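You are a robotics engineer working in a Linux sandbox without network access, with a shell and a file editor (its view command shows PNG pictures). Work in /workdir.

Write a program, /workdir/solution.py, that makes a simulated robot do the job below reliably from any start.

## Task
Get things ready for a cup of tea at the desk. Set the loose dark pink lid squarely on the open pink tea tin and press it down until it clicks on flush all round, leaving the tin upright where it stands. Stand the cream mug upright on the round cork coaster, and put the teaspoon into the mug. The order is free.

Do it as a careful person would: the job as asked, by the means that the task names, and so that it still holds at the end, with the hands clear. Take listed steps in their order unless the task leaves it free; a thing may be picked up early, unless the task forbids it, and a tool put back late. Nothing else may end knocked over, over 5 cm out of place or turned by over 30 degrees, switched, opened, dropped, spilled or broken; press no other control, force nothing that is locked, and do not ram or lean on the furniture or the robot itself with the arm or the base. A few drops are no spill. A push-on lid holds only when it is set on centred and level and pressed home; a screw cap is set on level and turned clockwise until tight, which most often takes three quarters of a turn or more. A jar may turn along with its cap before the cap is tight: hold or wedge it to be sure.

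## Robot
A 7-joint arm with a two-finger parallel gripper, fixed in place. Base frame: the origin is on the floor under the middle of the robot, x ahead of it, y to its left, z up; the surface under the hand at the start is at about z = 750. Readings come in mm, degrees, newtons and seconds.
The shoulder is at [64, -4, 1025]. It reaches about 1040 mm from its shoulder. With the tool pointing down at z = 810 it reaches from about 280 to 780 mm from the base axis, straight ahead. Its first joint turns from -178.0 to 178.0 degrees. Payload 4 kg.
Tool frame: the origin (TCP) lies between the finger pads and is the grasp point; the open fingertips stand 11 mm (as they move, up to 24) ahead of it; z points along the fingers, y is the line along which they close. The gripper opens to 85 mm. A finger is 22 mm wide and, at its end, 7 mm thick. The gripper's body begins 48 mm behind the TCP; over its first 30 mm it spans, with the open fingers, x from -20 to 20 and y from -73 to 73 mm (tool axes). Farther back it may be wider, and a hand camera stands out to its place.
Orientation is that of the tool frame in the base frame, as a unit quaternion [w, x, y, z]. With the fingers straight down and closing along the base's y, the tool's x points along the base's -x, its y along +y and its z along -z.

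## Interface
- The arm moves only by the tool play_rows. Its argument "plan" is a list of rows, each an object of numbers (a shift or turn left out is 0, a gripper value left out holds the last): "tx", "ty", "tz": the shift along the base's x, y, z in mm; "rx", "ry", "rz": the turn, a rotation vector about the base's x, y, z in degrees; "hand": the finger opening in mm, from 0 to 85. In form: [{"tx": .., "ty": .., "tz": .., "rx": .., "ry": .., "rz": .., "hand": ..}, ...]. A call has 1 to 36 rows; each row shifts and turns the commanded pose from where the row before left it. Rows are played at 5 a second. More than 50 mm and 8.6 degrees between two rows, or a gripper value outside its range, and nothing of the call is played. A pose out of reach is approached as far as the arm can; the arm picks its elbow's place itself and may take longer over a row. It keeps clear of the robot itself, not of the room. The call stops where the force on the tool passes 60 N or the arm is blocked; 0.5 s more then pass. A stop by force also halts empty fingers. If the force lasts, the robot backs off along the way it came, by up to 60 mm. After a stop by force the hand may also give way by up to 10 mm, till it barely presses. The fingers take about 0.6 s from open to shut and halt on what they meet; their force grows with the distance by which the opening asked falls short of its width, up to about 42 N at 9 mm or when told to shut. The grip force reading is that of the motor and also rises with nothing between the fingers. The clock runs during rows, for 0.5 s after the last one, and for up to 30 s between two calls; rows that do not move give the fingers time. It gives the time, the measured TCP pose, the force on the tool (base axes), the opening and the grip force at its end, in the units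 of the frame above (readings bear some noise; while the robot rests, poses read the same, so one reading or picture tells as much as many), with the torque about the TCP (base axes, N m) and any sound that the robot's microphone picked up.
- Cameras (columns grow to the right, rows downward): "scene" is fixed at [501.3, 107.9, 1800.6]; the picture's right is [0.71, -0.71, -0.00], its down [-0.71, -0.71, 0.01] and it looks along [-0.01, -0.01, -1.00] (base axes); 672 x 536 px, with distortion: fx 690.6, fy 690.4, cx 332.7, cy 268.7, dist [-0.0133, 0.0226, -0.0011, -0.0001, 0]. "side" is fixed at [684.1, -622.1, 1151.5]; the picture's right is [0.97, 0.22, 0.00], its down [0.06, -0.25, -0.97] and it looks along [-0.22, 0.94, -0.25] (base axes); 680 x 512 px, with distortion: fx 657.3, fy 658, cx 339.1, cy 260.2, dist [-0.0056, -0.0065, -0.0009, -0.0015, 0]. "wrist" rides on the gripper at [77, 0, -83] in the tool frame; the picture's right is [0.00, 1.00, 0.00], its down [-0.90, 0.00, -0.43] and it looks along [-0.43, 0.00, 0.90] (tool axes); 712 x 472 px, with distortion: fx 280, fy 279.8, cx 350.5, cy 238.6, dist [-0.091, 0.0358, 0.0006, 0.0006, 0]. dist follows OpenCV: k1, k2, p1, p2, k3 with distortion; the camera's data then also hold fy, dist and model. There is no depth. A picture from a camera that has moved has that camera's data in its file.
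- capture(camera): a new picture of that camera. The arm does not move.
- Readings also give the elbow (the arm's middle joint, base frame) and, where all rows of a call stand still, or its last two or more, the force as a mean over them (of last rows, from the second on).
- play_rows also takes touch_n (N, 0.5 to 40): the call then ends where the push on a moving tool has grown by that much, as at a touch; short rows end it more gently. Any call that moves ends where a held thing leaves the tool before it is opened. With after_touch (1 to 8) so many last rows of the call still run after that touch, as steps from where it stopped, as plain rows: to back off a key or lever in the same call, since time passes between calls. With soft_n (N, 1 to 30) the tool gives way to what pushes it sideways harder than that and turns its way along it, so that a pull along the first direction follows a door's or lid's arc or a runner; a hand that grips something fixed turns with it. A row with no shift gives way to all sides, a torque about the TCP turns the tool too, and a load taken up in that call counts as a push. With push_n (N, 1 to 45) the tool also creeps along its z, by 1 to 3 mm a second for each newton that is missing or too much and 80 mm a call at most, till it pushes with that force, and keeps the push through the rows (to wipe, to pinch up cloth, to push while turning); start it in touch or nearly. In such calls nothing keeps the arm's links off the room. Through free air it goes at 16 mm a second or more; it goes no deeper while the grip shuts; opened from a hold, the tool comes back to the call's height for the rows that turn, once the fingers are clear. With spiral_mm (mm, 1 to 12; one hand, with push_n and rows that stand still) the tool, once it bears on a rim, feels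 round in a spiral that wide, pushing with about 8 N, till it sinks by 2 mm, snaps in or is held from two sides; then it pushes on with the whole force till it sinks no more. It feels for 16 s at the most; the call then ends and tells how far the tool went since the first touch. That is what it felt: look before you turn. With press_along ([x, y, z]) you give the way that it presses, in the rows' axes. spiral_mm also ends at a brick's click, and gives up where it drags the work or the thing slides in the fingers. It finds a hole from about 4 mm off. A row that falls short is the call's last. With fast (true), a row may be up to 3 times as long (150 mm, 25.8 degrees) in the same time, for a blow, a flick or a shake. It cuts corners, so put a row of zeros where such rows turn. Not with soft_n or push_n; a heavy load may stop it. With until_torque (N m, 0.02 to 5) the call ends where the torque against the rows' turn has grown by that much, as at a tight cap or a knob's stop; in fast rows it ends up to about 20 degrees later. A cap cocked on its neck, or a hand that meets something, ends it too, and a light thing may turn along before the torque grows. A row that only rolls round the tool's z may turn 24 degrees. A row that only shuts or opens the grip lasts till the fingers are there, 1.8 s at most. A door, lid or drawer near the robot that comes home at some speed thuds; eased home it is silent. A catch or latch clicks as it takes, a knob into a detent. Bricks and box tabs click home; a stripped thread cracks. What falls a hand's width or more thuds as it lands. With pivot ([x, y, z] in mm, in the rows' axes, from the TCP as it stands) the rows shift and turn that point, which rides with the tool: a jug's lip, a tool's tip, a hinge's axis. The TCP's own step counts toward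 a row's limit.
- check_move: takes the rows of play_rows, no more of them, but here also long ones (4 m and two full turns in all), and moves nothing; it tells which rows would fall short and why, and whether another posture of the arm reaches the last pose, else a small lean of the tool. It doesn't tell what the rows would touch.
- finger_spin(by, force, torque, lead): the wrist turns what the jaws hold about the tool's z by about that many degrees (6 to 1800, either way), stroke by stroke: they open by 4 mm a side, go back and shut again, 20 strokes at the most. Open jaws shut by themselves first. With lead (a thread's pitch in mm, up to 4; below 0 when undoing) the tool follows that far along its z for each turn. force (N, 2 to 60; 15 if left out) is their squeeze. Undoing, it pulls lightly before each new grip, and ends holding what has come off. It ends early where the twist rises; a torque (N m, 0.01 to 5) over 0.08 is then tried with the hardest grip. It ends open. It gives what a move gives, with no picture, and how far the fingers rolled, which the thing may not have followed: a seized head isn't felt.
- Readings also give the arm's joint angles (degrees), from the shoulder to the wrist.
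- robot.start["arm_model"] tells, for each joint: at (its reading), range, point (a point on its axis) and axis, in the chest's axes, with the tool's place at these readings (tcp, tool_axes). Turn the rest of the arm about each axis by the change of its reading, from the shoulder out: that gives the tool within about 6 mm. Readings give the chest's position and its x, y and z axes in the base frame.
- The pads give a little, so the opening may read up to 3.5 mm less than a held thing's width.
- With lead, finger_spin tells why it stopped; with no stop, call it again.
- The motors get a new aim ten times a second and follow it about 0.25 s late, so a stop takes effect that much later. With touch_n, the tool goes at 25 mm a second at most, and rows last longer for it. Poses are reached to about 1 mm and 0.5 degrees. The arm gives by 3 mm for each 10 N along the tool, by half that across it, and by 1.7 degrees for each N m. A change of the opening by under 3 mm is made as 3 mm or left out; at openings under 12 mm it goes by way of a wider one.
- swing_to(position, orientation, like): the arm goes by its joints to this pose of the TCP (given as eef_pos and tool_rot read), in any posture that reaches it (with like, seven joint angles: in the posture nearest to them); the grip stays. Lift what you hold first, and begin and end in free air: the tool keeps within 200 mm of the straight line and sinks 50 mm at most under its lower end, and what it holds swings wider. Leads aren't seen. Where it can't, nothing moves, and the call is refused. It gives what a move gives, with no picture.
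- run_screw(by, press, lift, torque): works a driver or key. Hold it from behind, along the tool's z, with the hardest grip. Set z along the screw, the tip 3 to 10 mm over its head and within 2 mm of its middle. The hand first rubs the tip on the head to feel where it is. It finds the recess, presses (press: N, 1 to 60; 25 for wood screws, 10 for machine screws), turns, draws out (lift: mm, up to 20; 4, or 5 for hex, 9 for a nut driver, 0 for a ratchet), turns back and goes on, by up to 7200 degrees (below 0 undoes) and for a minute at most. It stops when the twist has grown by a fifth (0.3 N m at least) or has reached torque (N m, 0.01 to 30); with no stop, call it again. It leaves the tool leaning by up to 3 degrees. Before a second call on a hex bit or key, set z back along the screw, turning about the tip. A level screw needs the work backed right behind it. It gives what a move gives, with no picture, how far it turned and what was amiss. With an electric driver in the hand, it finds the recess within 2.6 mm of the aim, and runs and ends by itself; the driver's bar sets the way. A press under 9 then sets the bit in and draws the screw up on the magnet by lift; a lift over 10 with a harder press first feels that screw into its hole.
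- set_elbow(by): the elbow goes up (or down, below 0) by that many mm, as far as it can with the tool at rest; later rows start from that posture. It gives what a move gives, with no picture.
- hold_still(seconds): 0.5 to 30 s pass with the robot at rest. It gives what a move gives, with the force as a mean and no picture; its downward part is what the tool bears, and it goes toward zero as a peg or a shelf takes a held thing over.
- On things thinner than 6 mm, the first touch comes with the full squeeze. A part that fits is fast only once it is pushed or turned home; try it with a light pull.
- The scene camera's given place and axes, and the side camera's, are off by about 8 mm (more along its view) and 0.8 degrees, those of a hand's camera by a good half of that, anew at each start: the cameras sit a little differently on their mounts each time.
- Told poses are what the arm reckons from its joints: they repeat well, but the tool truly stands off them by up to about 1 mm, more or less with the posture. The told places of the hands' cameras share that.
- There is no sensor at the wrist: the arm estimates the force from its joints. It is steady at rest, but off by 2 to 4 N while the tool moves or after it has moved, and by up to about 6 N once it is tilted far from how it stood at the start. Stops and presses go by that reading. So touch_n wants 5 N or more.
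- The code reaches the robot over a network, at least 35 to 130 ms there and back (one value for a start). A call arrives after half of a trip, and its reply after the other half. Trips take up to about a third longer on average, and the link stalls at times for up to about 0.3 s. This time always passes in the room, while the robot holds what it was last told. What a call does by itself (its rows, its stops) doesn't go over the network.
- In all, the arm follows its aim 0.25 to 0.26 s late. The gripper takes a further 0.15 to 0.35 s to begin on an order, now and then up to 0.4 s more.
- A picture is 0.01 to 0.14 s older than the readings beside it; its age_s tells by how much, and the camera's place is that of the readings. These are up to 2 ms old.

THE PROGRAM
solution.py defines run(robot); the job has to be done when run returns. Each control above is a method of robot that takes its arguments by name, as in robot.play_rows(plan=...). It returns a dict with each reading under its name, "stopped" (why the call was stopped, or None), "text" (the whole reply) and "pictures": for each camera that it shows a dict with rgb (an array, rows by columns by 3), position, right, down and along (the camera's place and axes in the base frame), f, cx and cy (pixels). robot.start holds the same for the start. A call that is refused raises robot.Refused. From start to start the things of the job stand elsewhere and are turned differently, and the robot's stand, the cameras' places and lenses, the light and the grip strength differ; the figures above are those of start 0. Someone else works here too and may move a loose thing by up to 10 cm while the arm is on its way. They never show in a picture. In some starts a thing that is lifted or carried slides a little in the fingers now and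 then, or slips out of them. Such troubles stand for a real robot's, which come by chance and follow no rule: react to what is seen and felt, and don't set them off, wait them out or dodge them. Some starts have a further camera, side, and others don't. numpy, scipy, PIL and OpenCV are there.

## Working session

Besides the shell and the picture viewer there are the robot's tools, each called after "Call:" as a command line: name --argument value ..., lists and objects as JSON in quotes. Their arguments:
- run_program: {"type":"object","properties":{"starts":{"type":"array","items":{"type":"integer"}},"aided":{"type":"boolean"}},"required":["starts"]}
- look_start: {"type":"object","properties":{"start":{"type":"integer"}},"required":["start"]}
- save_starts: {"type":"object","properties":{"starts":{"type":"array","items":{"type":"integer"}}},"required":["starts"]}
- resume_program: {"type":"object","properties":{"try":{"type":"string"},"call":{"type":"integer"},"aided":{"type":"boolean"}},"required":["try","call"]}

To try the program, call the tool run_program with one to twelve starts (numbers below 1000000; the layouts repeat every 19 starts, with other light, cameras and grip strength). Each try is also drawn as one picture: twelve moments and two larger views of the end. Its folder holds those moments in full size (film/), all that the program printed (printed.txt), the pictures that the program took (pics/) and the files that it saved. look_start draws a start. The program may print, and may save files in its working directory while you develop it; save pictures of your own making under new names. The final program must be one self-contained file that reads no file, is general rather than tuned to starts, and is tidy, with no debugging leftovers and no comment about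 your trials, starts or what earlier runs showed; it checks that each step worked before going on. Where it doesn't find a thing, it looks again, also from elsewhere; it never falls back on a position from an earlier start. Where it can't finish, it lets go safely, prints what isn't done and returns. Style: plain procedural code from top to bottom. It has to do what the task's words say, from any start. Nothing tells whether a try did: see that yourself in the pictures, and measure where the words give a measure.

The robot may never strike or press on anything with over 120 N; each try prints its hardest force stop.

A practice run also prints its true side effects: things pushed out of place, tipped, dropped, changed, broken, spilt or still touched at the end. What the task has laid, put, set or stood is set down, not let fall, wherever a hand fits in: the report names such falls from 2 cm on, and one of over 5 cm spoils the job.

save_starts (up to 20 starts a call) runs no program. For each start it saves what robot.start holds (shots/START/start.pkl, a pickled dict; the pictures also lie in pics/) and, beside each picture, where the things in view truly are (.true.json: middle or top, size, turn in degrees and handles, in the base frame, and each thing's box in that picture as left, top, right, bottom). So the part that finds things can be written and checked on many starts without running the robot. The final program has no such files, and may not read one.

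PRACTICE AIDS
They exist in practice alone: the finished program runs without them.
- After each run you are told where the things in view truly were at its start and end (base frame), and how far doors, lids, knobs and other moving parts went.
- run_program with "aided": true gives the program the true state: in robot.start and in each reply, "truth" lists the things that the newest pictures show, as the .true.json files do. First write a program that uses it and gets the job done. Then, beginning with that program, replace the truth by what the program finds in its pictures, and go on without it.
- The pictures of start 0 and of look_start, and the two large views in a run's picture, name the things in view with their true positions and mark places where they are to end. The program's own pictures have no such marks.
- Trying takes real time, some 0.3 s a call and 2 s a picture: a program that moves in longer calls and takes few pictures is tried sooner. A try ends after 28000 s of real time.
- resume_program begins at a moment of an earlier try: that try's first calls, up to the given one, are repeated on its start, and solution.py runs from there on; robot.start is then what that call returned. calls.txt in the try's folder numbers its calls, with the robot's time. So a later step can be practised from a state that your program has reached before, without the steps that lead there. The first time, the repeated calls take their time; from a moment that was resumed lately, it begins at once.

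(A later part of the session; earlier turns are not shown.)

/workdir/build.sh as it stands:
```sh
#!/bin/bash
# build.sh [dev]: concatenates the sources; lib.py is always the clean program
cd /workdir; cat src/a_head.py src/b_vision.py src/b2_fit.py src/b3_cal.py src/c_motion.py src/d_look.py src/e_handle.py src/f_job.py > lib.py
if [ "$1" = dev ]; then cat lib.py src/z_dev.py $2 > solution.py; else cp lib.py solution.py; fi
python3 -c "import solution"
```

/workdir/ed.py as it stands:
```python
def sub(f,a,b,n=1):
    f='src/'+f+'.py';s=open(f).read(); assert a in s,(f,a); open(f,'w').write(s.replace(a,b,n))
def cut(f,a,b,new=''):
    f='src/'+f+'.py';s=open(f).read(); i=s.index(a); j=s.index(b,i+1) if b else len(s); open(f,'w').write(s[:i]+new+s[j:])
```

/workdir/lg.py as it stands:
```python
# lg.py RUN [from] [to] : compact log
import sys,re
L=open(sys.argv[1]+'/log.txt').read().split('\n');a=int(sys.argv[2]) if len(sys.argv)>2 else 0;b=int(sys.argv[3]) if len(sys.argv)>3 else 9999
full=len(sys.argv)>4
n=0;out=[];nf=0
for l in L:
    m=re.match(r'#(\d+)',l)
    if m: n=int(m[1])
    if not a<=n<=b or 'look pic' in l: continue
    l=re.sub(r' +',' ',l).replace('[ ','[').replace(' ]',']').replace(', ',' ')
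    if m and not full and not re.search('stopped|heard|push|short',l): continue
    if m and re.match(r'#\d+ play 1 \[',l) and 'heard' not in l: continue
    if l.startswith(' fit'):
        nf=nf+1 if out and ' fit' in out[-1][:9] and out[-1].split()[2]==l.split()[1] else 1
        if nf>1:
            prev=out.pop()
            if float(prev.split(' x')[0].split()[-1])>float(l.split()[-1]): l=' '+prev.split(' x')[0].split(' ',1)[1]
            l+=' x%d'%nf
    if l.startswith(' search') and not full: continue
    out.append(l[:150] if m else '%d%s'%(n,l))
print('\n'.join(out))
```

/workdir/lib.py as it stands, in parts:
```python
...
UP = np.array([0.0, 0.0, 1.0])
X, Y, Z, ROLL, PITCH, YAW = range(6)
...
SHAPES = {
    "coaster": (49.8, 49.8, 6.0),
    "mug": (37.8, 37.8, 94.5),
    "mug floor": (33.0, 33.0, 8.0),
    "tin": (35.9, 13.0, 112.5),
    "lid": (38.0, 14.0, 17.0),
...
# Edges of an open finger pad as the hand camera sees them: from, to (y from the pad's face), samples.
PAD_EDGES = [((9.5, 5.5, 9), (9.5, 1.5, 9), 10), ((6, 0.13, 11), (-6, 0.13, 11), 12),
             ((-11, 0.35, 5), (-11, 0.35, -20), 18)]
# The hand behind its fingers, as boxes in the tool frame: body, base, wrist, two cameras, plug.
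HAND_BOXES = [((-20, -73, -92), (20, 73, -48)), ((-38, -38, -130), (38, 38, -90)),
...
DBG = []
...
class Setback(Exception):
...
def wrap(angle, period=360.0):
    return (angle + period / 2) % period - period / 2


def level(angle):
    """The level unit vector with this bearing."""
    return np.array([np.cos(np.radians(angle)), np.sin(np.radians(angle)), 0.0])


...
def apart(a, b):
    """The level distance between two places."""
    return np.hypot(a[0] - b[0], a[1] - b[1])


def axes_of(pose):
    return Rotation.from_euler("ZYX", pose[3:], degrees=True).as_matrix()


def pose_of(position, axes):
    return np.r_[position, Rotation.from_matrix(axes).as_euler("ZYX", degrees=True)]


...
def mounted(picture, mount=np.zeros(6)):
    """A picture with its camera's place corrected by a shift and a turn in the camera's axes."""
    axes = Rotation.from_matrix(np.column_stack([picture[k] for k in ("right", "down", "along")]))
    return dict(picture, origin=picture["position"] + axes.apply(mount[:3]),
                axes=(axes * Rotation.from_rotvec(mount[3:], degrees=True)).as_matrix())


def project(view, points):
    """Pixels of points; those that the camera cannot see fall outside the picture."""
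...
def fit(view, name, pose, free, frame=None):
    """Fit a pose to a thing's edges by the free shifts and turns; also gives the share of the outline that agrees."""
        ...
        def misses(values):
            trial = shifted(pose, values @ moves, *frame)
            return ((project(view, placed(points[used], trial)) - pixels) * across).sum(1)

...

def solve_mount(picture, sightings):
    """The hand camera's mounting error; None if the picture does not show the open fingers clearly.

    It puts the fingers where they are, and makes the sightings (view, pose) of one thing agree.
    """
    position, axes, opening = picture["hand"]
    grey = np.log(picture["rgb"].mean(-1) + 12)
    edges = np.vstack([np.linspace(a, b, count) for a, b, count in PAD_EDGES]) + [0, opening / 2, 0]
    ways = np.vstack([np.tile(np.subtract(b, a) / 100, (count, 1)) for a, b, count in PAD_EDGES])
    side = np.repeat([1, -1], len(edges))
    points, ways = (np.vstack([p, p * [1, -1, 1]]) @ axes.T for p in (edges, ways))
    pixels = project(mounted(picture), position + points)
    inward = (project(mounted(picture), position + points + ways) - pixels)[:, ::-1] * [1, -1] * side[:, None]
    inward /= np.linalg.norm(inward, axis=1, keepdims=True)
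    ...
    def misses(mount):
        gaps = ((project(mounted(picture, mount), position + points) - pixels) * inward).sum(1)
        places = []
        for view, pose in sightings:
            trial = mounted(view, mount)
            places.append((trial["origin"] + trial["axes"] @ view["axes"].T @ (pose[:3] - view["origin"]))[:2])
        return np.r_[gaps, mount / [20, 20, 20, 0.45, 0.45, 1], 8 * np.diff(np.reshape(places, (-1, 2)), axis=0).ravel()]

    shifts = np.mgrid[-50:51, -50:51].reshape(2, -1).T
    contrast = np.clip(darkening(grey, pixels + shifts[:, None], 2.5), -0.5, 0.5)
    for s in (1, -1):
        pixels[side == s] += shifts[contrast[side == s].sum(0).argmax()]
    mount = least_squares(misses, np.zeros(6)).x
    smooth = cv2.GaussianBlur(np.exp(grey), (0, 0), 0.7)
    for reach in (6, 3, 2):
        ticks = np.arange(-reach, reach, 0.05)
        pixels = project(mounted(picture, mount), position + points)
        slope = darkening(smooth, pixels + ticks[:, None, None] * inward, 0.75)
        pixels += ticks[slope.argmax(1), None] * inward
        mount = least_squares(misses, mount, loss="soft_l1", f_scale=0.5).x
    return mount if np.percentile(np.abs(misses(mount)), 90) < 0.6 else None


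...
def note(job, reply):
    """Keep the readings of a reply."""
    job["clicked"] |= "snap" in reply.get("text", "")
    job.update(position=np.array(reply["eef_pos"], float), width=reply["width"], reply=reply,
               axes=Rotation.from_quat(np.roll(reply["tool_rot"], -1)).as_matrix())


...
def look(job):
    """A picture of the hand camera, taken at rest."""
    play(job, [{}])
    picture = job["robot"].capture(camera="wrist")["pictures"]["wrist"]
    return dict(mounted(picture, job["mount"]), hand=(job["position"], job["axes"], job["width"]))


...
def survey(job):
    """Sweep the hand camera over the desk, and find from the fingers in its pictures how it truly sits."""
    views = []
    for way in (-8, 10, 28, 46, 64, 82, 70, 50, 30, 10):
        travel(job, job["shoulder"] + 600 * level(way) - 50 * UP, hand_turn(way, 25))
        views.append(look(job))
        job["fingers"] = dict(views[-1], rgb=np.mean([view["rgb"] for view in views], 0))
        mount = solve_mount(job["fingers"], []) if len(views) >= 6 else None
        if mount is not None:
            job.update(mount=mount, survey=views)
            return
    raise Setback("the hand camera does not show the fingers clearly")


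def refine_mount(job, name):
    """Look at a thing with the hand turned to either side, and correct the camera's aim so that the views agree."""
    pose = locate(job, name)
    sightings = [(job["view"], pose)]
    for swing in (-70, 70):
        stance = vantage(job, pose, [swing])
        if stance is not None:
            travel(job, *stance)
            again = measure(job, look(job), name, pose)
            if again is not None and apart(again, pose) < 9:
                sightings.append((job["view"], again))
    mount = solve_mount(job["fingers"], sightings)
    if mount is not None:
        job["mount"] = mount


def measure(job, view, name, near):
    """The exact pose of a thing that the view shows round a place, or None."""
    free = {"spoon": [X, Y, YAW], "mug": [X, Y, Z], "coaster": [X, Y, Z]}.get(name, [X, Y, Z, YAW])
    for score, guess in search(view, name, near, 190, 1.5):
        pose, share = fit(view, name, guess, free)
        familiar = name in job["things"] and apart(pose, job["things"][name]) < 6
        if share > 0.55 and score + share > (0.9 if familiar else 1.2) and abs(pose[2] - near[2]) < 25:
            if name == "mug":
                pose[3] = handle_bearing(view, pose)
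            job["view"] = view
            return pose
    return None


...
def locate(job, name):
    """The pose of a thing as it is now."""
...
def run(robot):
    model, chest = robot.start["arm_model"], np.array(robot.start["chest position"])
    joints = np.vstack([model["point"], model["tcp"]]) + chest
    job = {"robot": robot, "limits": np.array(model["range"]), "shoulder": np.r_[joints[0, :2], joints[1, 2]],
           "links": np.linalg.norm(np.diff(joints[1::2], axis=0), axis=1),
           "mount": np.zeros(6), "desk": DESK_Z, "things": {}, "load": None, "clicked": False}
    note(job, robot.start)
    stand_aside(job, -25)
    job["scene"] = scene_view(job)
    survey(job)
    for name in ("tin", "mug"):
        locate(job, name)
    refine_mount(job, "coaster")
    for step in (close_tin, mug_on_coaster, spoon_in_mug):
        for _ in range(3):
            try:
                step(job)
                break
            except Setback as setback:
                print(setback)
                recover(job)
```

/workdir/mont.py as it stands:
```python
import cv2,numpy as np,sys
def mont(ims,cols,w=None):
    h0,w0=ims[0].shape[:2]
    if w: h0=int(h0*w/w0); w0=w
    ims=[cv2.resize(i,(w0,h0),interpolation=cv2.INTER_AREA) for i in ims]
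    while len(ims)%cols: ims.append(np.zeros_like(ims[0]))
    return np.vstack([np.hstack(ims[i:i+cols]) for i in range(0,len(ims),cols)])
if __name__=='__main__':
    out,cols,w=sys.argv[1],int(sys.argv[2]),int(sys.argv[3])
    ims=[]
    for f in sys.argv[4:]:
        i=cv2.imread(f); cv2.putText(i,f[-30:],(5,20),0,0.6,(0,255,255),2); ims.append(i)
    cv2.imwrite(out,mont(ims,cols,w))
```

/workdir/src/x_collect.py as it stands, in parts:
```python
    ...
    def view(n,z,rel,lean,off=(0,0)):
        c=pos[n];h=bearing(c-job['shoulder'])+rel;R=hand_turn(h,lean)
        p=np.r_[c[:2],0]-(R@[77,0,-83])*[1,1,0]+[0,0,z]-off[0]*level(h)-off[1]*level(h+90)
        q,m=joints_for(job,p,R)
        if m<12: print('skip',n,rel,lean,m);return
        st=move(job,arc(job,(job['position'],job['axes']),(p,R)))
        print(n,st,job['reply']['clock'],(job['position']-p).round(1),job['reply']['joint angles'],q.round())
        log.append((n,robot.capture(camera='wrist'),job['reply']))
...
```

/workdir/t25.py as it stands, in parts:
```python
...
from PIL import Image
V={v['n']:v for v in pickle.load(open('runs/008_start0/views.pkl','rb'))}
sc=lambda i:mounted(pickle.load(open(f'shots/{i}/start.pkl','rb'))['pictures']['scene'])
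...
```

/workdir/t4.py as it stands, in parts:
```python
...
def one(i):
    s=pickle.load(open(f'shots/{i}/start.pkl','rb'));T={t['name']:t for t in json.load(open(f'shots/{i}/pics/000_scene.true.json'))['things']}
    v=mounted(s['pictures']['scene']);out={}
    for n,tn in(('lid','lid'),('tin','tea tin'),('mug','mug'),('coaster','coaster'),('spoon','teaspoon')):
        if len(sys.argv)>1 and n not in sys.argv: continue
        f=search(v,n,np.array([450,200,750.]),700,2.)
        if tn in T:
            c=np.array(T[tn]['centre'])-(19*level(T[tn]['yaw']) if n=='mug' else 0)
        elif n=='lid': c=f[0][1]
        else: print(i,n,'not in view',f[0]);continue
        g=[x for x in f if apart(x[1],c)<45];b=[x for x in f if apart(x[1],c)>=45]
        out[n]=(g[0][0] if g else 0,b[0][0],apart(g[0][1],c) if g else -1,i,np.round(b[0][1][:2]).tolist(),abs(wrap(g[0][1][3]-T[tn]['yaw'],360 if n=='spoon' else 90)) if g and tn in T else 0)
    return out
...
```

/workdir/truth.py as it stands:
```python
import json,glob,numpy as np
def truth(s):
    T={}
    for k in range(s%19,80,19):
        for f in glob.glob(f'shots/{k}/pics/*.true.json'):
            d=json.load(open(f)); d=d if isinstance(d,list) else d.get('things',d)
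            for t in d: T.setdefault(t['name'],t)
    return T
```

```bash
cd /workdir && python3 lg.py runs/009_start4 | cut -c1-125; for s in 2 5; do grep -E 'solve_mount|set_hold|fit coaster|push_n' runs/009_start$s/log.txt | tr -s ' ' | cut -c1-150; done
```

```text
19 solve_mount [1.8 -1. -3.2 -0.5 0. -0.2]
25 fit tin [476.6 280.4 747.8 27.7 0. 0.] d [0.4 0.7 -2.2 -2.3 0. 0.] 0.99 x2
28 fit mug [795.4 -88.4 749.4 0. 0. 0.] d [1.2 -2.1 -0.6 0. 0. 0.] 0.97
28 handle_bearing 208.0
31 fit mug [795.7 -88.3 749.2 0. 0. 0.] d [-0.2 -1.8 -0.2 0. 0. 0.] 0.98
31 handle_bearing 208.0
43 fit coaster [707.3 174.8 749. 0. 0. 0.] d [0.5 0.7 0.9 0. 0. 0.] 1.00 x4
43 solve_mount [1.7 0.4 -3.7 0.2 0.1 -0.2]
52 fit lid [345.9 487.9 750.4 44.7 0. 0.] d [-0.3 -0.5 0.1 -0.3 0. 0.] 1.00 x3
57 set_hold lid [-1.1 0.1 14.1] [-0.1 0. 0.]
59 fit lid [344.5 488.3 789.7 -44.7 1.8 0.] d [-0.9 0.8 -1.8 0.2 1.8 0.] 0.97
59 set_hold lid [-2.2 0.1 15.9] [1.7 0. 0.2]
62 fit tin [476.7 280.1 751.1 27.5 0. 0.] d [0.1 -3.9 3.3 -2.5 0. 0.] 0.94
62 fit lid [435.1 349.6 890.9 -59.6 0.8 0.3] d [-0.4 -0.1 0.1 -0.1 -0.7 -0.] 0.89
62 set_hold lid [-2.3 0.5 15.7] [0.9 0. 0.1]
65 fit lid [476.5 280.9 881.8 -63. -0.5 0.3] d [0. 0.8 -0. -0.3 -0.7 0.] 0.86
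65 set_hold lid [-3. 0.1 15.8] [0.3 0. -0.2]
#68 play 4 {'touch_n': 8} [479.2 278.3 877.6] F [0.1 -1.1 1.3] w 81.6 J [46 36 21 90 -14 56 -84] stopped in row 4: the force 
68!!! SETBACK the lid did not go over the rim of the tin
78 fit lid [347.5 485.8 750.4 -44.7 0. 0.] d [0.1 -0.8 0. -359.5 0. 0.] 0.99 x2
83 set_hold lid [-0.5 -0.2 14.8] [-0.1 0. -0.1]
85 fit lid [346. 487.1 788.5 -44.9 1.6 -0.] d [-0.8 0.1 -1.6 -0.2 1.6 -0.] 0.94
85 set_hold lid [-1.2 0.3 16.4] [1.5 0. -0.3]
88 fit tin [476.6 280.5 749.9 27.3 0. 0.] d [2.4 -1.5 -1.2 -2.7 0. 0.] 1.00
88 fit lid [436.1 347.8 891.2 -60. 0.3 -0.1] d [-0.4 0.3 -0. 0.2 -1. 0.] 0.87
88 set_hold lid [-1.7 0.5 16.4] [0.5 0. -0.2]
91 fit lid [476.7 280.7 882. -62.5 0.1 0.1] d [0.1 0. 0. 0.1 -0. -0.] 0.91
91 set_hold lid [-1.7 0.4 16.4] [0.5 0. -0.1]
#95 play 8 {'touch_n': 6} [477.7 279.3 865.0] F [-0.5 -1.3 1.7] w 81.6 J [47 37 20 91 -14 54 -85] stopped in row 8: the force
#100 play 12 {'touch_n': 6} [476.9 280.6 890.8] F [-1.0 -0.1 2.9] w 0.0 J [47 36 21 89 -13 59 -86] stopped in row 11: the for
#101 play 8 {'push_n': 45} [476.8 280.1 888.9] F [-11.6 -6.7 44.1] w 0.0 J [47 35 20 89 -14 58 -85] heard: snap
105 fit lid [477.1 280.1 846.8 26.7 0. 0.] d [-0.1 0.6 -1.8 1.7 0. 0.] 1.00
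108 fit mug [796.7 -88.4 750. 0. 0. 0.] d [-1. 2.4 0.8 0. 0. 0.] 0.98
108 handle_bearing 208.0
111 fit mug [796.8 -88.4 750. -152. 0. 0.] d [0.2 0. 0. -360. 0. 0.] 0.96
116 set_hold mug [-26.8 0.6 73.2] [20. 0.1 -145.1]
118 fit mug floor [795.6 -88.3 786.8 -152. 0. 0.] d [3.1 0.5 6.8 0. 0. 0.] 0.76 x30
118 set_hold mug [-28.6 -0.3 74.8] [20. 0.1 -145.1]
121 fit coaster [708.4 172.4 749.1 0. 0. 0.] d [-1.3 1.3 0.9 0. 0. 0.] 0.89
121 fit mug floor [633.2 200.5 789.7 -166.6 -0.2 0.2] d [3.8 -1.1 9. 0. 0. 0.] 0.77 x30
121 set_hold mug [-28.8 -0.6 74.7] [20. 0.1 -145.1]
124 fit mug floor [708.7 172.9 790.3 -166.7 0.3 -0.2] d [3.4 -1.8 8.8 0. 0. 0.] 0.76 x30
124 set_hold mug [-29.1 -0.2 74.7] [20. 0.1 -145.1]
#127 play 11 {'touch_n': 6} [710.1 171.9 834.1] F [0.5 -0.1 -0.8] w 79.2 J [32 52 22 72 -6 43 -38] stopped in row 11: the for
131 fit mug [709.8 170.8 756. 0. 0. 0.] d [-0.6 2.4 -0. 0. 0. 0.] 1.00
131 handle_bearing 193.0
134 fit coaster [708. 172.3 749.1 0. 0. 0.] d [-0.5 -0.1 0. 0. 0. 0.] 0.52
143 fit spoon [124.1 618.8 750. -49.9 0. 0.] d [-0.6 -4.3 0. -357.9 0. 0.] 0.88 x3
149 set_hold spoon [34. -0.3 28.7] [5.2 0.1 0.2]
151 fit spoon [124.2 618.4 791.7 -51.1 -0.1 0.1] d [-2.3 2.1 11.7 -0.8 -18.2 -0.] 0.82 x15
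151 set_hold spoon [34.2 0.2 27.9] [3.9 0.1 -0.5]
154 fit mug [709.6 171. 755.9 0. 0. 0.] d [-0.7 1.2 -0.1 0. 0. 0.] 0.99
154 handle_bearing 193.0
154 fit spoon [721. 241. 891. -20. -1.5 0.1] d [5.3 -2.6 -8.3 0.8 17.5 -0.2] 0.73 x15
154 set_hold spoon [34.5 0.8 28.2] [4.4 0.1 0.2]
157 fit spoon [710.3 186.4 936.5 -91.7 65.4 -1.2] d [0.6 -0.1 0.3 -1.7 -0.3 -1.5] 0.86
157 set_hold spoon [34.3 0.2 28.] [4.2 0.1 -0.5]
165 fit mug [709.7 170.8 755.7 0. 0. 0.] d [-0.4 -2.2 -0.2 0. 0. 0.] 0.98
165 handle_bearing 193.0
165cpu 29.947925253
165
 solve_mount [ 2.2 1.3 -0.6 -1. -0.2 -0.2]
 fit coaster [422.6 215. 748. 0. 0. 0. ] d [ 0.9 -0.7 -2. 0. 0. 0. ] 1.00
 fit coaster [422.4 219.5 749.4 0. 0. 0. ] d [ 0.8 -0.5 1.4 0. 0. 0. ] 1.00
 fit coaster [426.9 212.9 749. 0. 0. 0. ] d [-0.6 0.4 0.9 0. 0. 0. ] 1.00
 solve_mount None
 set_hold lid [ 0.1 -0.1 16.3] [ 0.2 0.2 -0.2]
 set_hold lid [ 0.2 0.2 15. ] [2.4 0.2 0. ]
 set_hold lid [ 0.1 -0.3 15. ] [ 2.1 0.2 -0.8]
 set_hold lid [ 0.1 -0. 14.9] [2.2 0.2 0.7]
#66 play 8 {'push_n': 45} [280.8, 328.9, 890.0] F [-6.4, -7.3, 44.4] w 0.0 J [ 67 24 14 109 -6 49 -131] heard: snap
 set_hold mug [-26.7 0.2 73.6] [ 19.7 -0.6 154. ]
 set_hold mug [-26.6 0.9 72.8] [ 19.7 -0.6 154. ]
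 fit coaster [425.3 219.8 748.2 0. 0. 0. ] d [-0.8 2.8 0.1 0. 0. 0. ] 0.79
 set_hold mug [-26.7 1.1 73. ] [ 19.7 -0.6 154. ]
 set_hold mug [-26.4 1. 73. ] [ 19.7 -0.6 154. ]
 fit coaster [421.7 215. 748.2 0. 0. 0. ] d [-3.6 -4.8 0. 0. 0. 0. ] 0.60
 set_hold spoon [33.5 0.2 28.6] [ 4.5 -0.1 0.4]
 set_hold spoon [34.4 0. 30.5] [ 7.7 -0.3 1.9]
 set_hold spoon [33.5 -0.2 30.4] [ 7.5 -0.2 1.2]
 set_hold spoon [34.5 -0.3 28.2] [ 4. 0.1 -0.5]
 solve_mount [ 2. 0.4 8. -1.3 -0.4 0.1]
 fit coaster [450.2 253.6 749.4 0. 0. 0. ] d [-0.6 -0.6 -0.6 0. 0. 0. ] 1.00
 fit coaster [450.5 257.3 749.3 0. 0. 0. ] d [-0.2 0.3 -0.1 0. 0. 0. ] 0.99
 fit coaster [453.8 252.2 749.5 0. 0. 0. ] d [ 0.2 -0.4 0.1 0. 0. 0. ] 1.00
 solve_mount None
 set_hold lid [-0. 0.5 15.6] [ 0.1 0.3 -0.2]
 set_hold lid [ 0.2 -0.6 15.1] [ 2.5 0.3 -0. ]
 set_hold lid [-0.3 -0.5 15.3] [2.5 0.3 0.1]
 set_hold lid [-0. -0.2 15.4] [2.5 0.3 0.2]
#63 play 8 {'push_n': 45} [470.5, 427.6, 890.0] F [-9.2, -11.6, 44.6] w 0.0 J [ 32 48 -28 69 22 66 35] heard: snap
 set_hold mug [-20.3 -0.8 75.2] [15.1 0.3 5.1]
 set_hold mug [-21.4 -0.6 75.2] [15.1 0.3 5.1]
 fit coaster [450.9 256.4 748.2 0. 0. 0. ] d [-1.2 -0.7 -1.2 0. 0. 0. ] 0.88
 set_hold mug [-21.6 -0.9 75. ] [15.1 0.3 5.1]
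 set_hold mug [-21.9 -1.3 75. ] [15.1 0.3 5.1]
 fit coaster [449.8 253.3 748.2 0. 0. 0. ] d [-1.2 -3.1 0. 0. 0. 0. ] 0.95
 set_hold spoon [33.7 -0.5 29.1] [4.6 0. 0.1]
 set_hold spoon [35. -0.4 28.3] [ 3.3 0. -0.2]
 set_hold spoon [34.6 -0.2 28.8] [ 4. -0. 0.4]
 set_hold spoon [35.2 -0.9 28. ] [ 2.7 0. -0.5]
```

View /workdir/runs/009_start4/film.png

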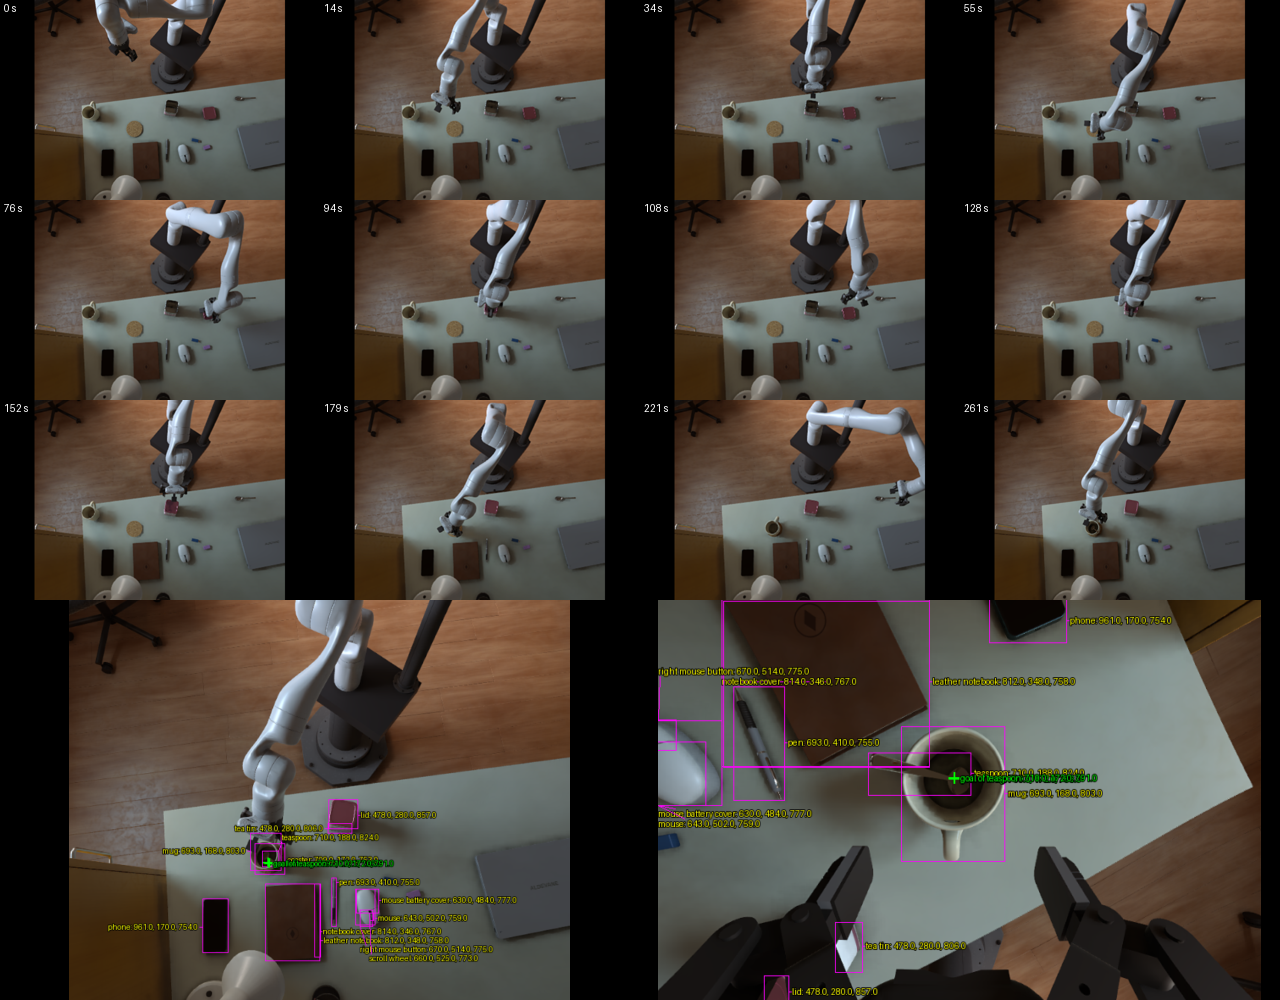

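```bash
cd /workdir && cat > t29.py <<'EOF'
import pickle,glob,numpy as np,lib,sys
from lib import *
from truth import truth
np.set_printoptions(precision=2,suppress=True,linewidth=200)
RR=lambda r:Rotation.from_quat(np.roll(r['tool_rot'],-1)).as_matrix()
out={}
for d in sorted(glob.glob('runs/00[789]_*')):
    i=int(d.split('start')[1]);T=truth(i);V=pickle.load(open(d+'/views.pkl','rb'))
    s=pickle.load(open(f'shots/{i}/start.pkl','rb'))
    m0=solve_mount(dict(s['pictures']['wrist'],hand=(np.array(s['eef_pos']),RR(s),s['width'])),[])
    k=[v['load'] for v in V].index('lid')
    F=dict(V[k-2],rgb=np.mean([v['rgb'] for v in V[:k-1]],0));m1=solve_mount(F,[])
    obs=[]
    for v in V[:k+2]:
        v=mounted(v,m1)
        for n,tn in(('coaster','coaster'),('tin','tea tin'),('lid','lid'),('mug','mug')):
            if tn not in T or v['load']==n: continue
            t=T[tn];c=np.r_[np.array(t['centre'][:2])-(19*level(t['yaw'])[:2] if n=='mug' else 0),750,t['yaw'],0,0]
            if apart(c,v['origin'])>(200 if n=='coaster' else 90 if n=='lid' else 30): continue
            p,sh=fit(v,n,c,[X,Y,Z])
            if sh>.9 and len(lib.DBG[1])>140:
                h=SHAPES[n][2]*UP;obs.append((v,n,c[:3]+h,(p[:3]+h-v['origin'])@v['axes']))
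    def res(m):
        r=[]
        for v,n,c,q in obs:
            w=mounted(v,m);r.append((w['origin']+w['axes']@q-c)@w['axes']*[1,1,.3])
        return np.r_[np.ravel(r),m/[20,20,20,2,2,2]]
    R=least_squares(res,np.zeros(6));sd=np.sqrt(np.diag(np.linalg.inv(R.jac.T@R.jac)))*R.fun.std()
    print(i,'w',s['width'],F['hand'][2],'start',m0,'\n   survey',m1,'\n   truth ',R.x,'sd',sd,len(obs),R.fun.std().round(2))
    out[i]=(F,obs,R.x)
pickle.dump(out,open('cal.pkl','wb'))
M=[]
for i in range(80):
    s=pickle.load(open(f'shots/{i}/start.pkl','rb'));m=solve_mount(dict(s['pictures']['wrist'],hand=(np.array(s['eef_pos']),RR(s),s['width'])),[])
    if m is not None: M.append(m)
print(len(M),np.mean(M,0),np.std(M,0))
EOF
python3 t29.py
```

```text
3 w 85.3 85.3 start None 
   survey [  5.72  -2.41 -12.58  -1.09   0.25  -0.14] 
   truth  [  4.27  -0.67 -11.68  -0.37   0.58  -0.21] sd [0.75 0.57 0.62 0.16 0.19 0.33] 6 0.46
0 w 85.2 85.2 start [ 0.92  0.89  3.55 -1.18 -0.37 -0.09] 
   survey [ 0.29  1.81  3.19 -1.05 -0.24 -0.23] 
   truth  [ 0.93  3.15  3.61 -0.29 -0.56 -0.05] sd [0.81 0.65 0.63 0.17 0.21 0.13] 6 0.47
1 w 85.2 85.2 start None 
   survey [-1.53 -0.08  3.18 -0.35  0.06  0.19] 
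   truth  [-2.55  1.79  3.27  0.49  0.17  0.09] sd [0.42 0.35 0.37 0.1  0.11 0.11] 7 0.29
2 w 85.1 85.1 start [ 2.46  1.41 -1.08 -0.7  -0.33 -0.25] 
   survey [ 2.36  1.11 -0.9  -0.89 -0.21 -0.16] 
   truth  [ 2.57  2.95 -0.74  0.18 -0.34 -0.  ] sd [0.8  0.83 0.59 0.22 0.21 0.13] 8 0.48
4 w 85.1 85.1 start None 
   survey [ 1.64 -0.98 -3.05 -0.54  0.05 -0.15] 
   truth  [-0.93  0.53 -4.02  0.32  0.73 -0.18] sd [0.5  0.52 0.44 0.12 0.12 0.15] 13 0.47
5 w 85.1 85.1 start [ 0.74  2.03  7.43 -0.1   0.21 -0.23] 
   survey [ 2.18  0.19  8.16 -1.33 -0.32  0.16] 
   truth  [ 0.79  1.38  8.31 -0.72 -0.2   0.32] sd [1.85 1.35 0.87 0.3  0.42 0.24] 6 0.64
18 [ 1.38 -0.96 -1.46 -0.94 -0.03 -0.18] [1.86 2.79 5.96 0.38 0.18 0.23]
```

```bash
cd /workdir && sed -i 's/^    return mount if np.percentile/    DBG[:] = mount, misses(mount), pixels\n    return mount if np.percentile/' src/b3_cal.py && ./build.sh dev && cat > t30.py <<'EOF'
import pickle,glob,numpy as np,lib,sys,cv2
from lib import *
from mont import mont
from PIL import Image
np.set_printoptions(precision=2,suppress=True,linewidth=200)
C=pickle.load(open('cal.pkl','rb'));Fs=[];ims=[]
for i,(F,obs,m) in C.items():
    solve_mount(F,[]);mm,f,px=lib.DBG;Fs.append(f[:80])
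    if i in(2,5):
      for sd in(0,1):
        p=px[sd*40:sd*40+40];c=p.mean(0).astype(int)-[32,42]
        im=cv2.resize(np.clip(F['rgb'][c[1]:c[1]+100,c[0]:c[0]+64]*1.7,0,255).astype(np.uint8),None,fx=7,fy=7,interpolation=cv2.INTER_CUBIC)
        for u in p: cv2.circle(im,tuple(((u-c+.5)*7).astype(int).tolist()),1,(255,0,0),-1)
        e=np.vstack([np.linspace(a,b,n) for a,b,n in PAD_EDGES])+[0,F['hand'][2]/2,0]
        for u in project(mounted(F,m),F['hand'][0]+(e*[1,1-2*sd,1])@F['hand'][1].T): cv2.circle(im,tuple(((u-c+.5)*7).astype(int).tolist()),1,(0,255,0),-1)
        ims.append(im)
f=np.median(Fs,0);print(f[:40],'\n',f[40:])
Image.fromarray(mont(ims,4)).save('v/a.png')
EOF
python3 t30.py
```

```text
[ 0.39  0.29  0.27  0.27  0.29  0.24  0.15  0.15  0.27  0.34 -0.19 -0.29 -0.22 -0.24 -0.27 -0.28 -0.36 -0.29 -0.25 -0.36 -0.45 -0.63  0.45  0.27  0.47  0.32  0.26  0.33  0.26  0.25  0.42  0.25  0.18
  0.16  0.25  0.18  0.1   0.18  0.16  0.05] 
 [ 0.37  0.38  0.4   0.4   0.38  0.04  0.04  0.05  0.15  0.45 -0.29 -0.18 -0.25 -0.13 -0.43 -0.38 -0.3  -0.32 -0.32 -0.33 -0.33 -0.35  0.36  0.52  0.45  0.39  0.44  0.33  0.3   0.31  0.25  0.17  0.15
  0.28  0.15  0.15  0.17  0.1   0.2  -0.  ]
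```

View /workdir/v/a.png

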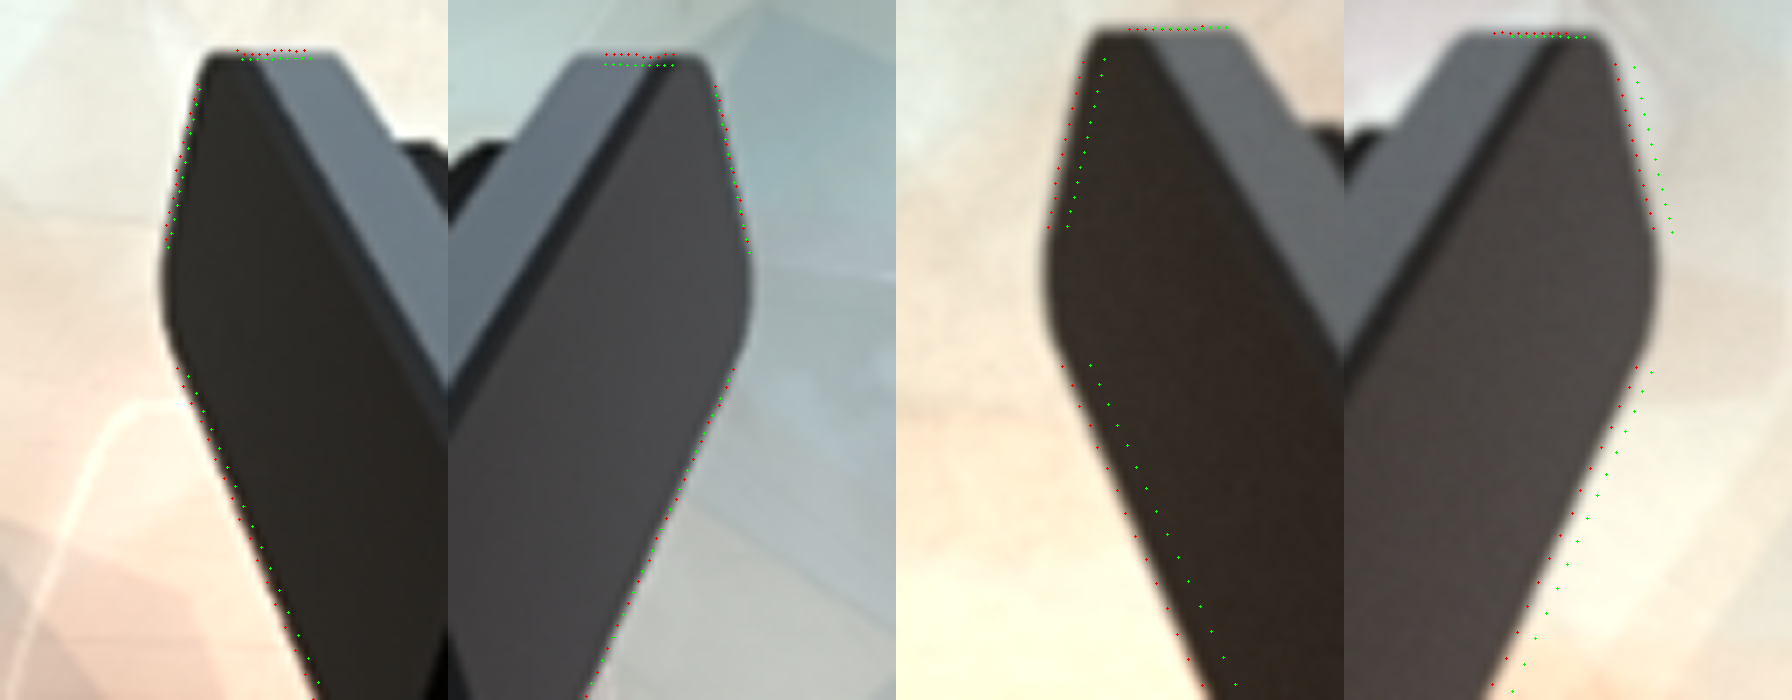

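```bash
cd /workdir && cat > t31.py <<'EOF'
import pickle,glob,numpy as np,lib,sys,cv2
from lib import *
np.set_printoptions(precision=2,suppress=True,linewidth=200)
RR=lambda r:Rotation.from_quat(np.roll(r['tool_rot'],-1)).as_matrix()
C=pickle.load(open('cal.pkl','rb'))
def model(p): return [((p[0],5.5,9),(p[0],1.5,9),10),((6,p[1],11),(-6,p[2],11),12),((-11,p[3],5),(-11,p[4],-20),18)]
def ev(p):
    lib.PAD_EDGES=model(p);Fs=[];D=[];N=[]
    for i,(F,obs,m) in C.items():
        solve_mount(F,[]);mm,f,px=lib.DBG;Fs.append(f[:80]);D.append(mm-m)
        a,b=mounted(F,m),mounted(F,mm);c=F['hand'][0]+F['hand'][1][:,2]*10
        N.append((b['origin']+b['axes']@a['axes'].T@(c-a['origin'])-c)@F['hand'][1])
    return np.array(Fs),np.array(D),np.array(N)
def res(p):
    Fs,D,N=ev(p);return np.r_[Fs.mean(0),D.mean(0)[3]*5,N.mean(0)[[0,2]]*3]
p=np.array([9.5,.13,.13,.35,.35])
for it in range(4):
    r=res(p);J=np.array([(res(p+d)-res(p-d))/.2 for d in np.eye(5)*.1]).T;p=p-np.linalg.lstsq(J,r,rcond=None)[0];print(p,r@r)
Fs,D,N=ev(p);print(np.percentile(abs(Fs),90,axis=1));print(np.c_[D,N])
M=[]
for i in range(80):
    s=pickle.load(open(f'shots/{i}/start.pkl','rb'));m=solve_mount(dict(s['pictures']['wrist'],hand=(np.array(s['eef_pos']),RR(s),s['width'])),[])
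    if m is not None: M.append(m)
print(len(M),np.mean(M,0),np.std(M,0))
EOF
python3 t31.py
```

```text
[ 9.56  0.02  0.11 -0.04  0.06] 26.537467319896532
[9.64 0.04 0.07 0.01 0.01] 1.4420257583546288
[9.68 0.04 0.06 0.02 0.01] 0.4457690106703203
[9.69 0.04 0.05 0.03 0.01] 0.3678432327622074
[0.31 0.25 0.21 0.25 0.24 0.21]
[[ 1.16  0.29 -0.8   0.19 -0.22  0.05  0.43  0.65 -0.58]
 [-0.26  0.5  -0.43  0.22  0.15 -0.17  0.08  0.11 -0.32]
 [ 1.07 -0.89  0.21 -0.35 -0.14  0.1   0.16  0.75  0.13]
 [-0.18 -0.15 -0.07 -0.23  0.11 -0.16 -0.21  0.12 -0.29]
 [ 2.58 -0.36  1.26 -0.31 -0.68  0.04 -0.74  1.13  0.89]
 [ 1.36  0.95 -0.27  0.59 -0.11 -0.15  0.13  1.23  0.08]]
41 [ 1.38  1.42 -1.79 -0.11  0.03 -0.09] [2.15 2.9  6.26 0.15 0.21 0.23]
```

```bash
cd /workdir && python3 - <<'EOF'
from ed import *
cut('a_head','PAD_EDGES =','# The hand behind','''PAD_EDGES = [((9.7, 5.5, 9), (9.7, 1.5, 9), 10), ((6, 0.04, 11), (-6, 0.04, 11), 12),
             ((-11, 0.02, 5), (-11, 0.02, -20), 18)]
''')
cut('b3_cal','def solve_mount','    position, axes, opening','''def solve_mount(picture):
    """The hand camera's mounting error, from where it shows the open fingers; None if they are unclear."""
''')
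cut('b3_cal','        places = []','\n    shifts = ','''        return np.r_[gaps, mount / [20, 20, 20, 0.45, 0.45, 1]]
''')
sub('b3_cal','    DBG[:] = mount, misses(mount), pixels\n','')
cut('d_look','def refine_mount','def measure')
cut('d_look','        job["fingers"] =','        if mount is not None','''        blend = dict(views[-1], rgb=np.mean([view["rgb"] for view in views], 0))
        mount = solve_mount(blend) if len(views) >= 6 else None
''')
sub('f_job','''("tin", "mug"):
        locate(job, name)
    refine_mount(job, "coaster")
''','''("mug", "coaster", "tin"):
        locate(job, name)
''')
EOF
./build.sh dev; cat > t32.py <<'EOF'
import pickle,glob,numpy as np,lib,sys
from lib import *
np.set_printoptions(precision=2,suppress=True,linewidth=200)
D=[]
for d in sorted(glob.glob('runs/00[789]_*')):
    V=pickle.load(open(d+'/views.pkl','rb'));k=[v['load'] for v in V].index('lid')
    m=solve_mount(dict(V[k-2],rgb=np.mean([v['rgb'] for v in V[:k-1]],0)));V=[mounted(v,m) for v in V]
    D.append(V[k-2:k+3])
for half,rad,h,sk in((38,14,17,0),(38,14,17,1),(38,14,16,0),(38,14,16,1),(38,14,16,2),(38,14,17,2),(37.7,14,17,1),(38,15,17,1),(38,13,17,1)):
    lib.SHAPES['lid']=(half,rad,h);lib.LID_SKIRT=sk;o=[];f=[]
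    for V in D:
        e=V[2]['things']['lid'].copy();e[2]=750
        p0,s0=fit(V[0],'lid',e,[X,Y,Z,YAW]);p1,s1=fit(V[1],'lid',e,[X,Y,YAW]);f.append(np.r_[(p0-p1)[:3]@axes_of(e),s0,s1])
        p,a,w=V[2]['hand'];h0=V[2]['held'].copy();h0[:3]+=p1[:3]-V[2]['things']['lid'][:3];hold=(h0[:3]-p)@a,a.T@axes_of(h0)
        for v in V[2:]:
            p,a,w=v['hand'];e=pose_of(p+a@hold[0],a@hold[1]);q,s=fit(v,'lid',e,[X,Y,Z,PITCH,YAW],(p,a));o.append(np.r_[(q-e)[:3]@a,wrap(q-e)[3:5],s,np.abs(lib.DBG[1]).mean()])
    print(half,rad,h,sk,np.mean(o,0),np.std(o,0)[:5],np.mean(f,0))
EOF
python3 t32.py
```

```text
38 14 17 0 [-0.82 -0.26  0.63  0.09  1.17  0.93  0.3 ] [0.45 0.48 0.75 0.32 0.46] [-0.49 -0.5   0.07  0.99  0.98]
38 14 17 1 [-0.82 -0.28  0.68  0.08  1.57  0.94  0.31] [0.46 0.47 0.75 0.36 0.48] [-0.66 -0.49  0.07  0.99  0.98]
38 14 16 0 [-0.53 -0.29 -0.33  0.09  1.56  0.94  0.31] [0.44 0.52 0.75 0.37 0.5 ] [-0.4  -0.48  1.07  0.99  0.87]
38 14 16 1 [-0.63 -0.32 -0.25  0.08  2.    0.94  0.32] [0.43 0.52 0.78 0.45 0.57] [-0.66 -0.46  1.07  0.99  0.82]
38 14 16 2 [-0.47 -0.3  -0.21  0.07  2.4   0.93  0.34] [0.73 0.52 0.82 0.51 0.67] [-0.69 -0.48  1.07  0.99  0.79]
38 14 17 2 [-0.87 -0.3   0.75  0.07  1.99  0.94  0.32] [0.45 0.48 0.77 0.45 0.59] [-0.86 -0.49  0.07  0.99  0.95]
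37.7 14 17 1 [-0.51 -0.28 -0.03  0.07  1.49  0.93  0.3 ] [0.41 0.5  0.71 0.35 0.45] [-0.97 -0.48  2.11  0.99  0.87]
38 15 17 1 [-0.52 -0.26  0.33  0.08  1.45  0.91  0.28] [0.44 0.47 0.71 0.3  0.42] [-0.67 -0.49  0.6   1.    0.97]
38 13 17 1 [-1.16 -0.31  1.06  0.06  1.79  0.93  0.37] [0.48 0.49 0.85 0.51 0.71] [-0.67 -0.49 -0.21  0.97  0.95]
```

```bash
cd /workdir && sed -i 's/^for half,rad,h,sk in.*/for half,rad,h,sk in ((38,15,17,0),(38,15,17,-1),(38,15,17,-2),(38,14.5,17,-1),(38,15,16.5,-1),(37.8,14.5,17,-1)):/' t32.py && python3 t32.py
```

```text
38 15 17 0 [-0.54 -0.26  0.31  0.08  1.09  0.9   0.28] [0.46 0.47 0.72 0.25 0.46] [-0.48 -0.5   0.6   1.    0.97]
38 15 17 -1 [-0.59 -0.26  0.3   0.09  0.72  0.9   0.29] [0.45 0.47 0.71 0.21 0.46] [-0.31 -0.5   0.6   1.    0.96]
38 15 17 -2 [-0.69 -0.26  0.31  0.09  0.34  0.89  0.3 ] [0.44 0.48 0.7  0.22 0.48] [-0.14 -0.49  0.6   1.    0.97]
38 14.5 17 -1 [-0.73 -0.26  0.45  0.09  0.74  0.9   0.29] [0.46 0.47 0.73 0.26 0.47] [-0.31 -0.5   0.33  1.    0.97]
38 15 16.5 -1 [-0.38 -0.26 -0.21  0.08  0.89  0.9   0.28] [0.46 0.49 0.73 0.22 0.46] [-0.23 -0.5   1.08  1.    0.96]
37.8 14.5 17 -1 [-0.43 -0.25 -0.03  0.08  0.69  0.91  0.28] [0.45 0.49 0.72 0.26 0.46] [-0.43 -0.51  1.7   1.    0.96]
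```

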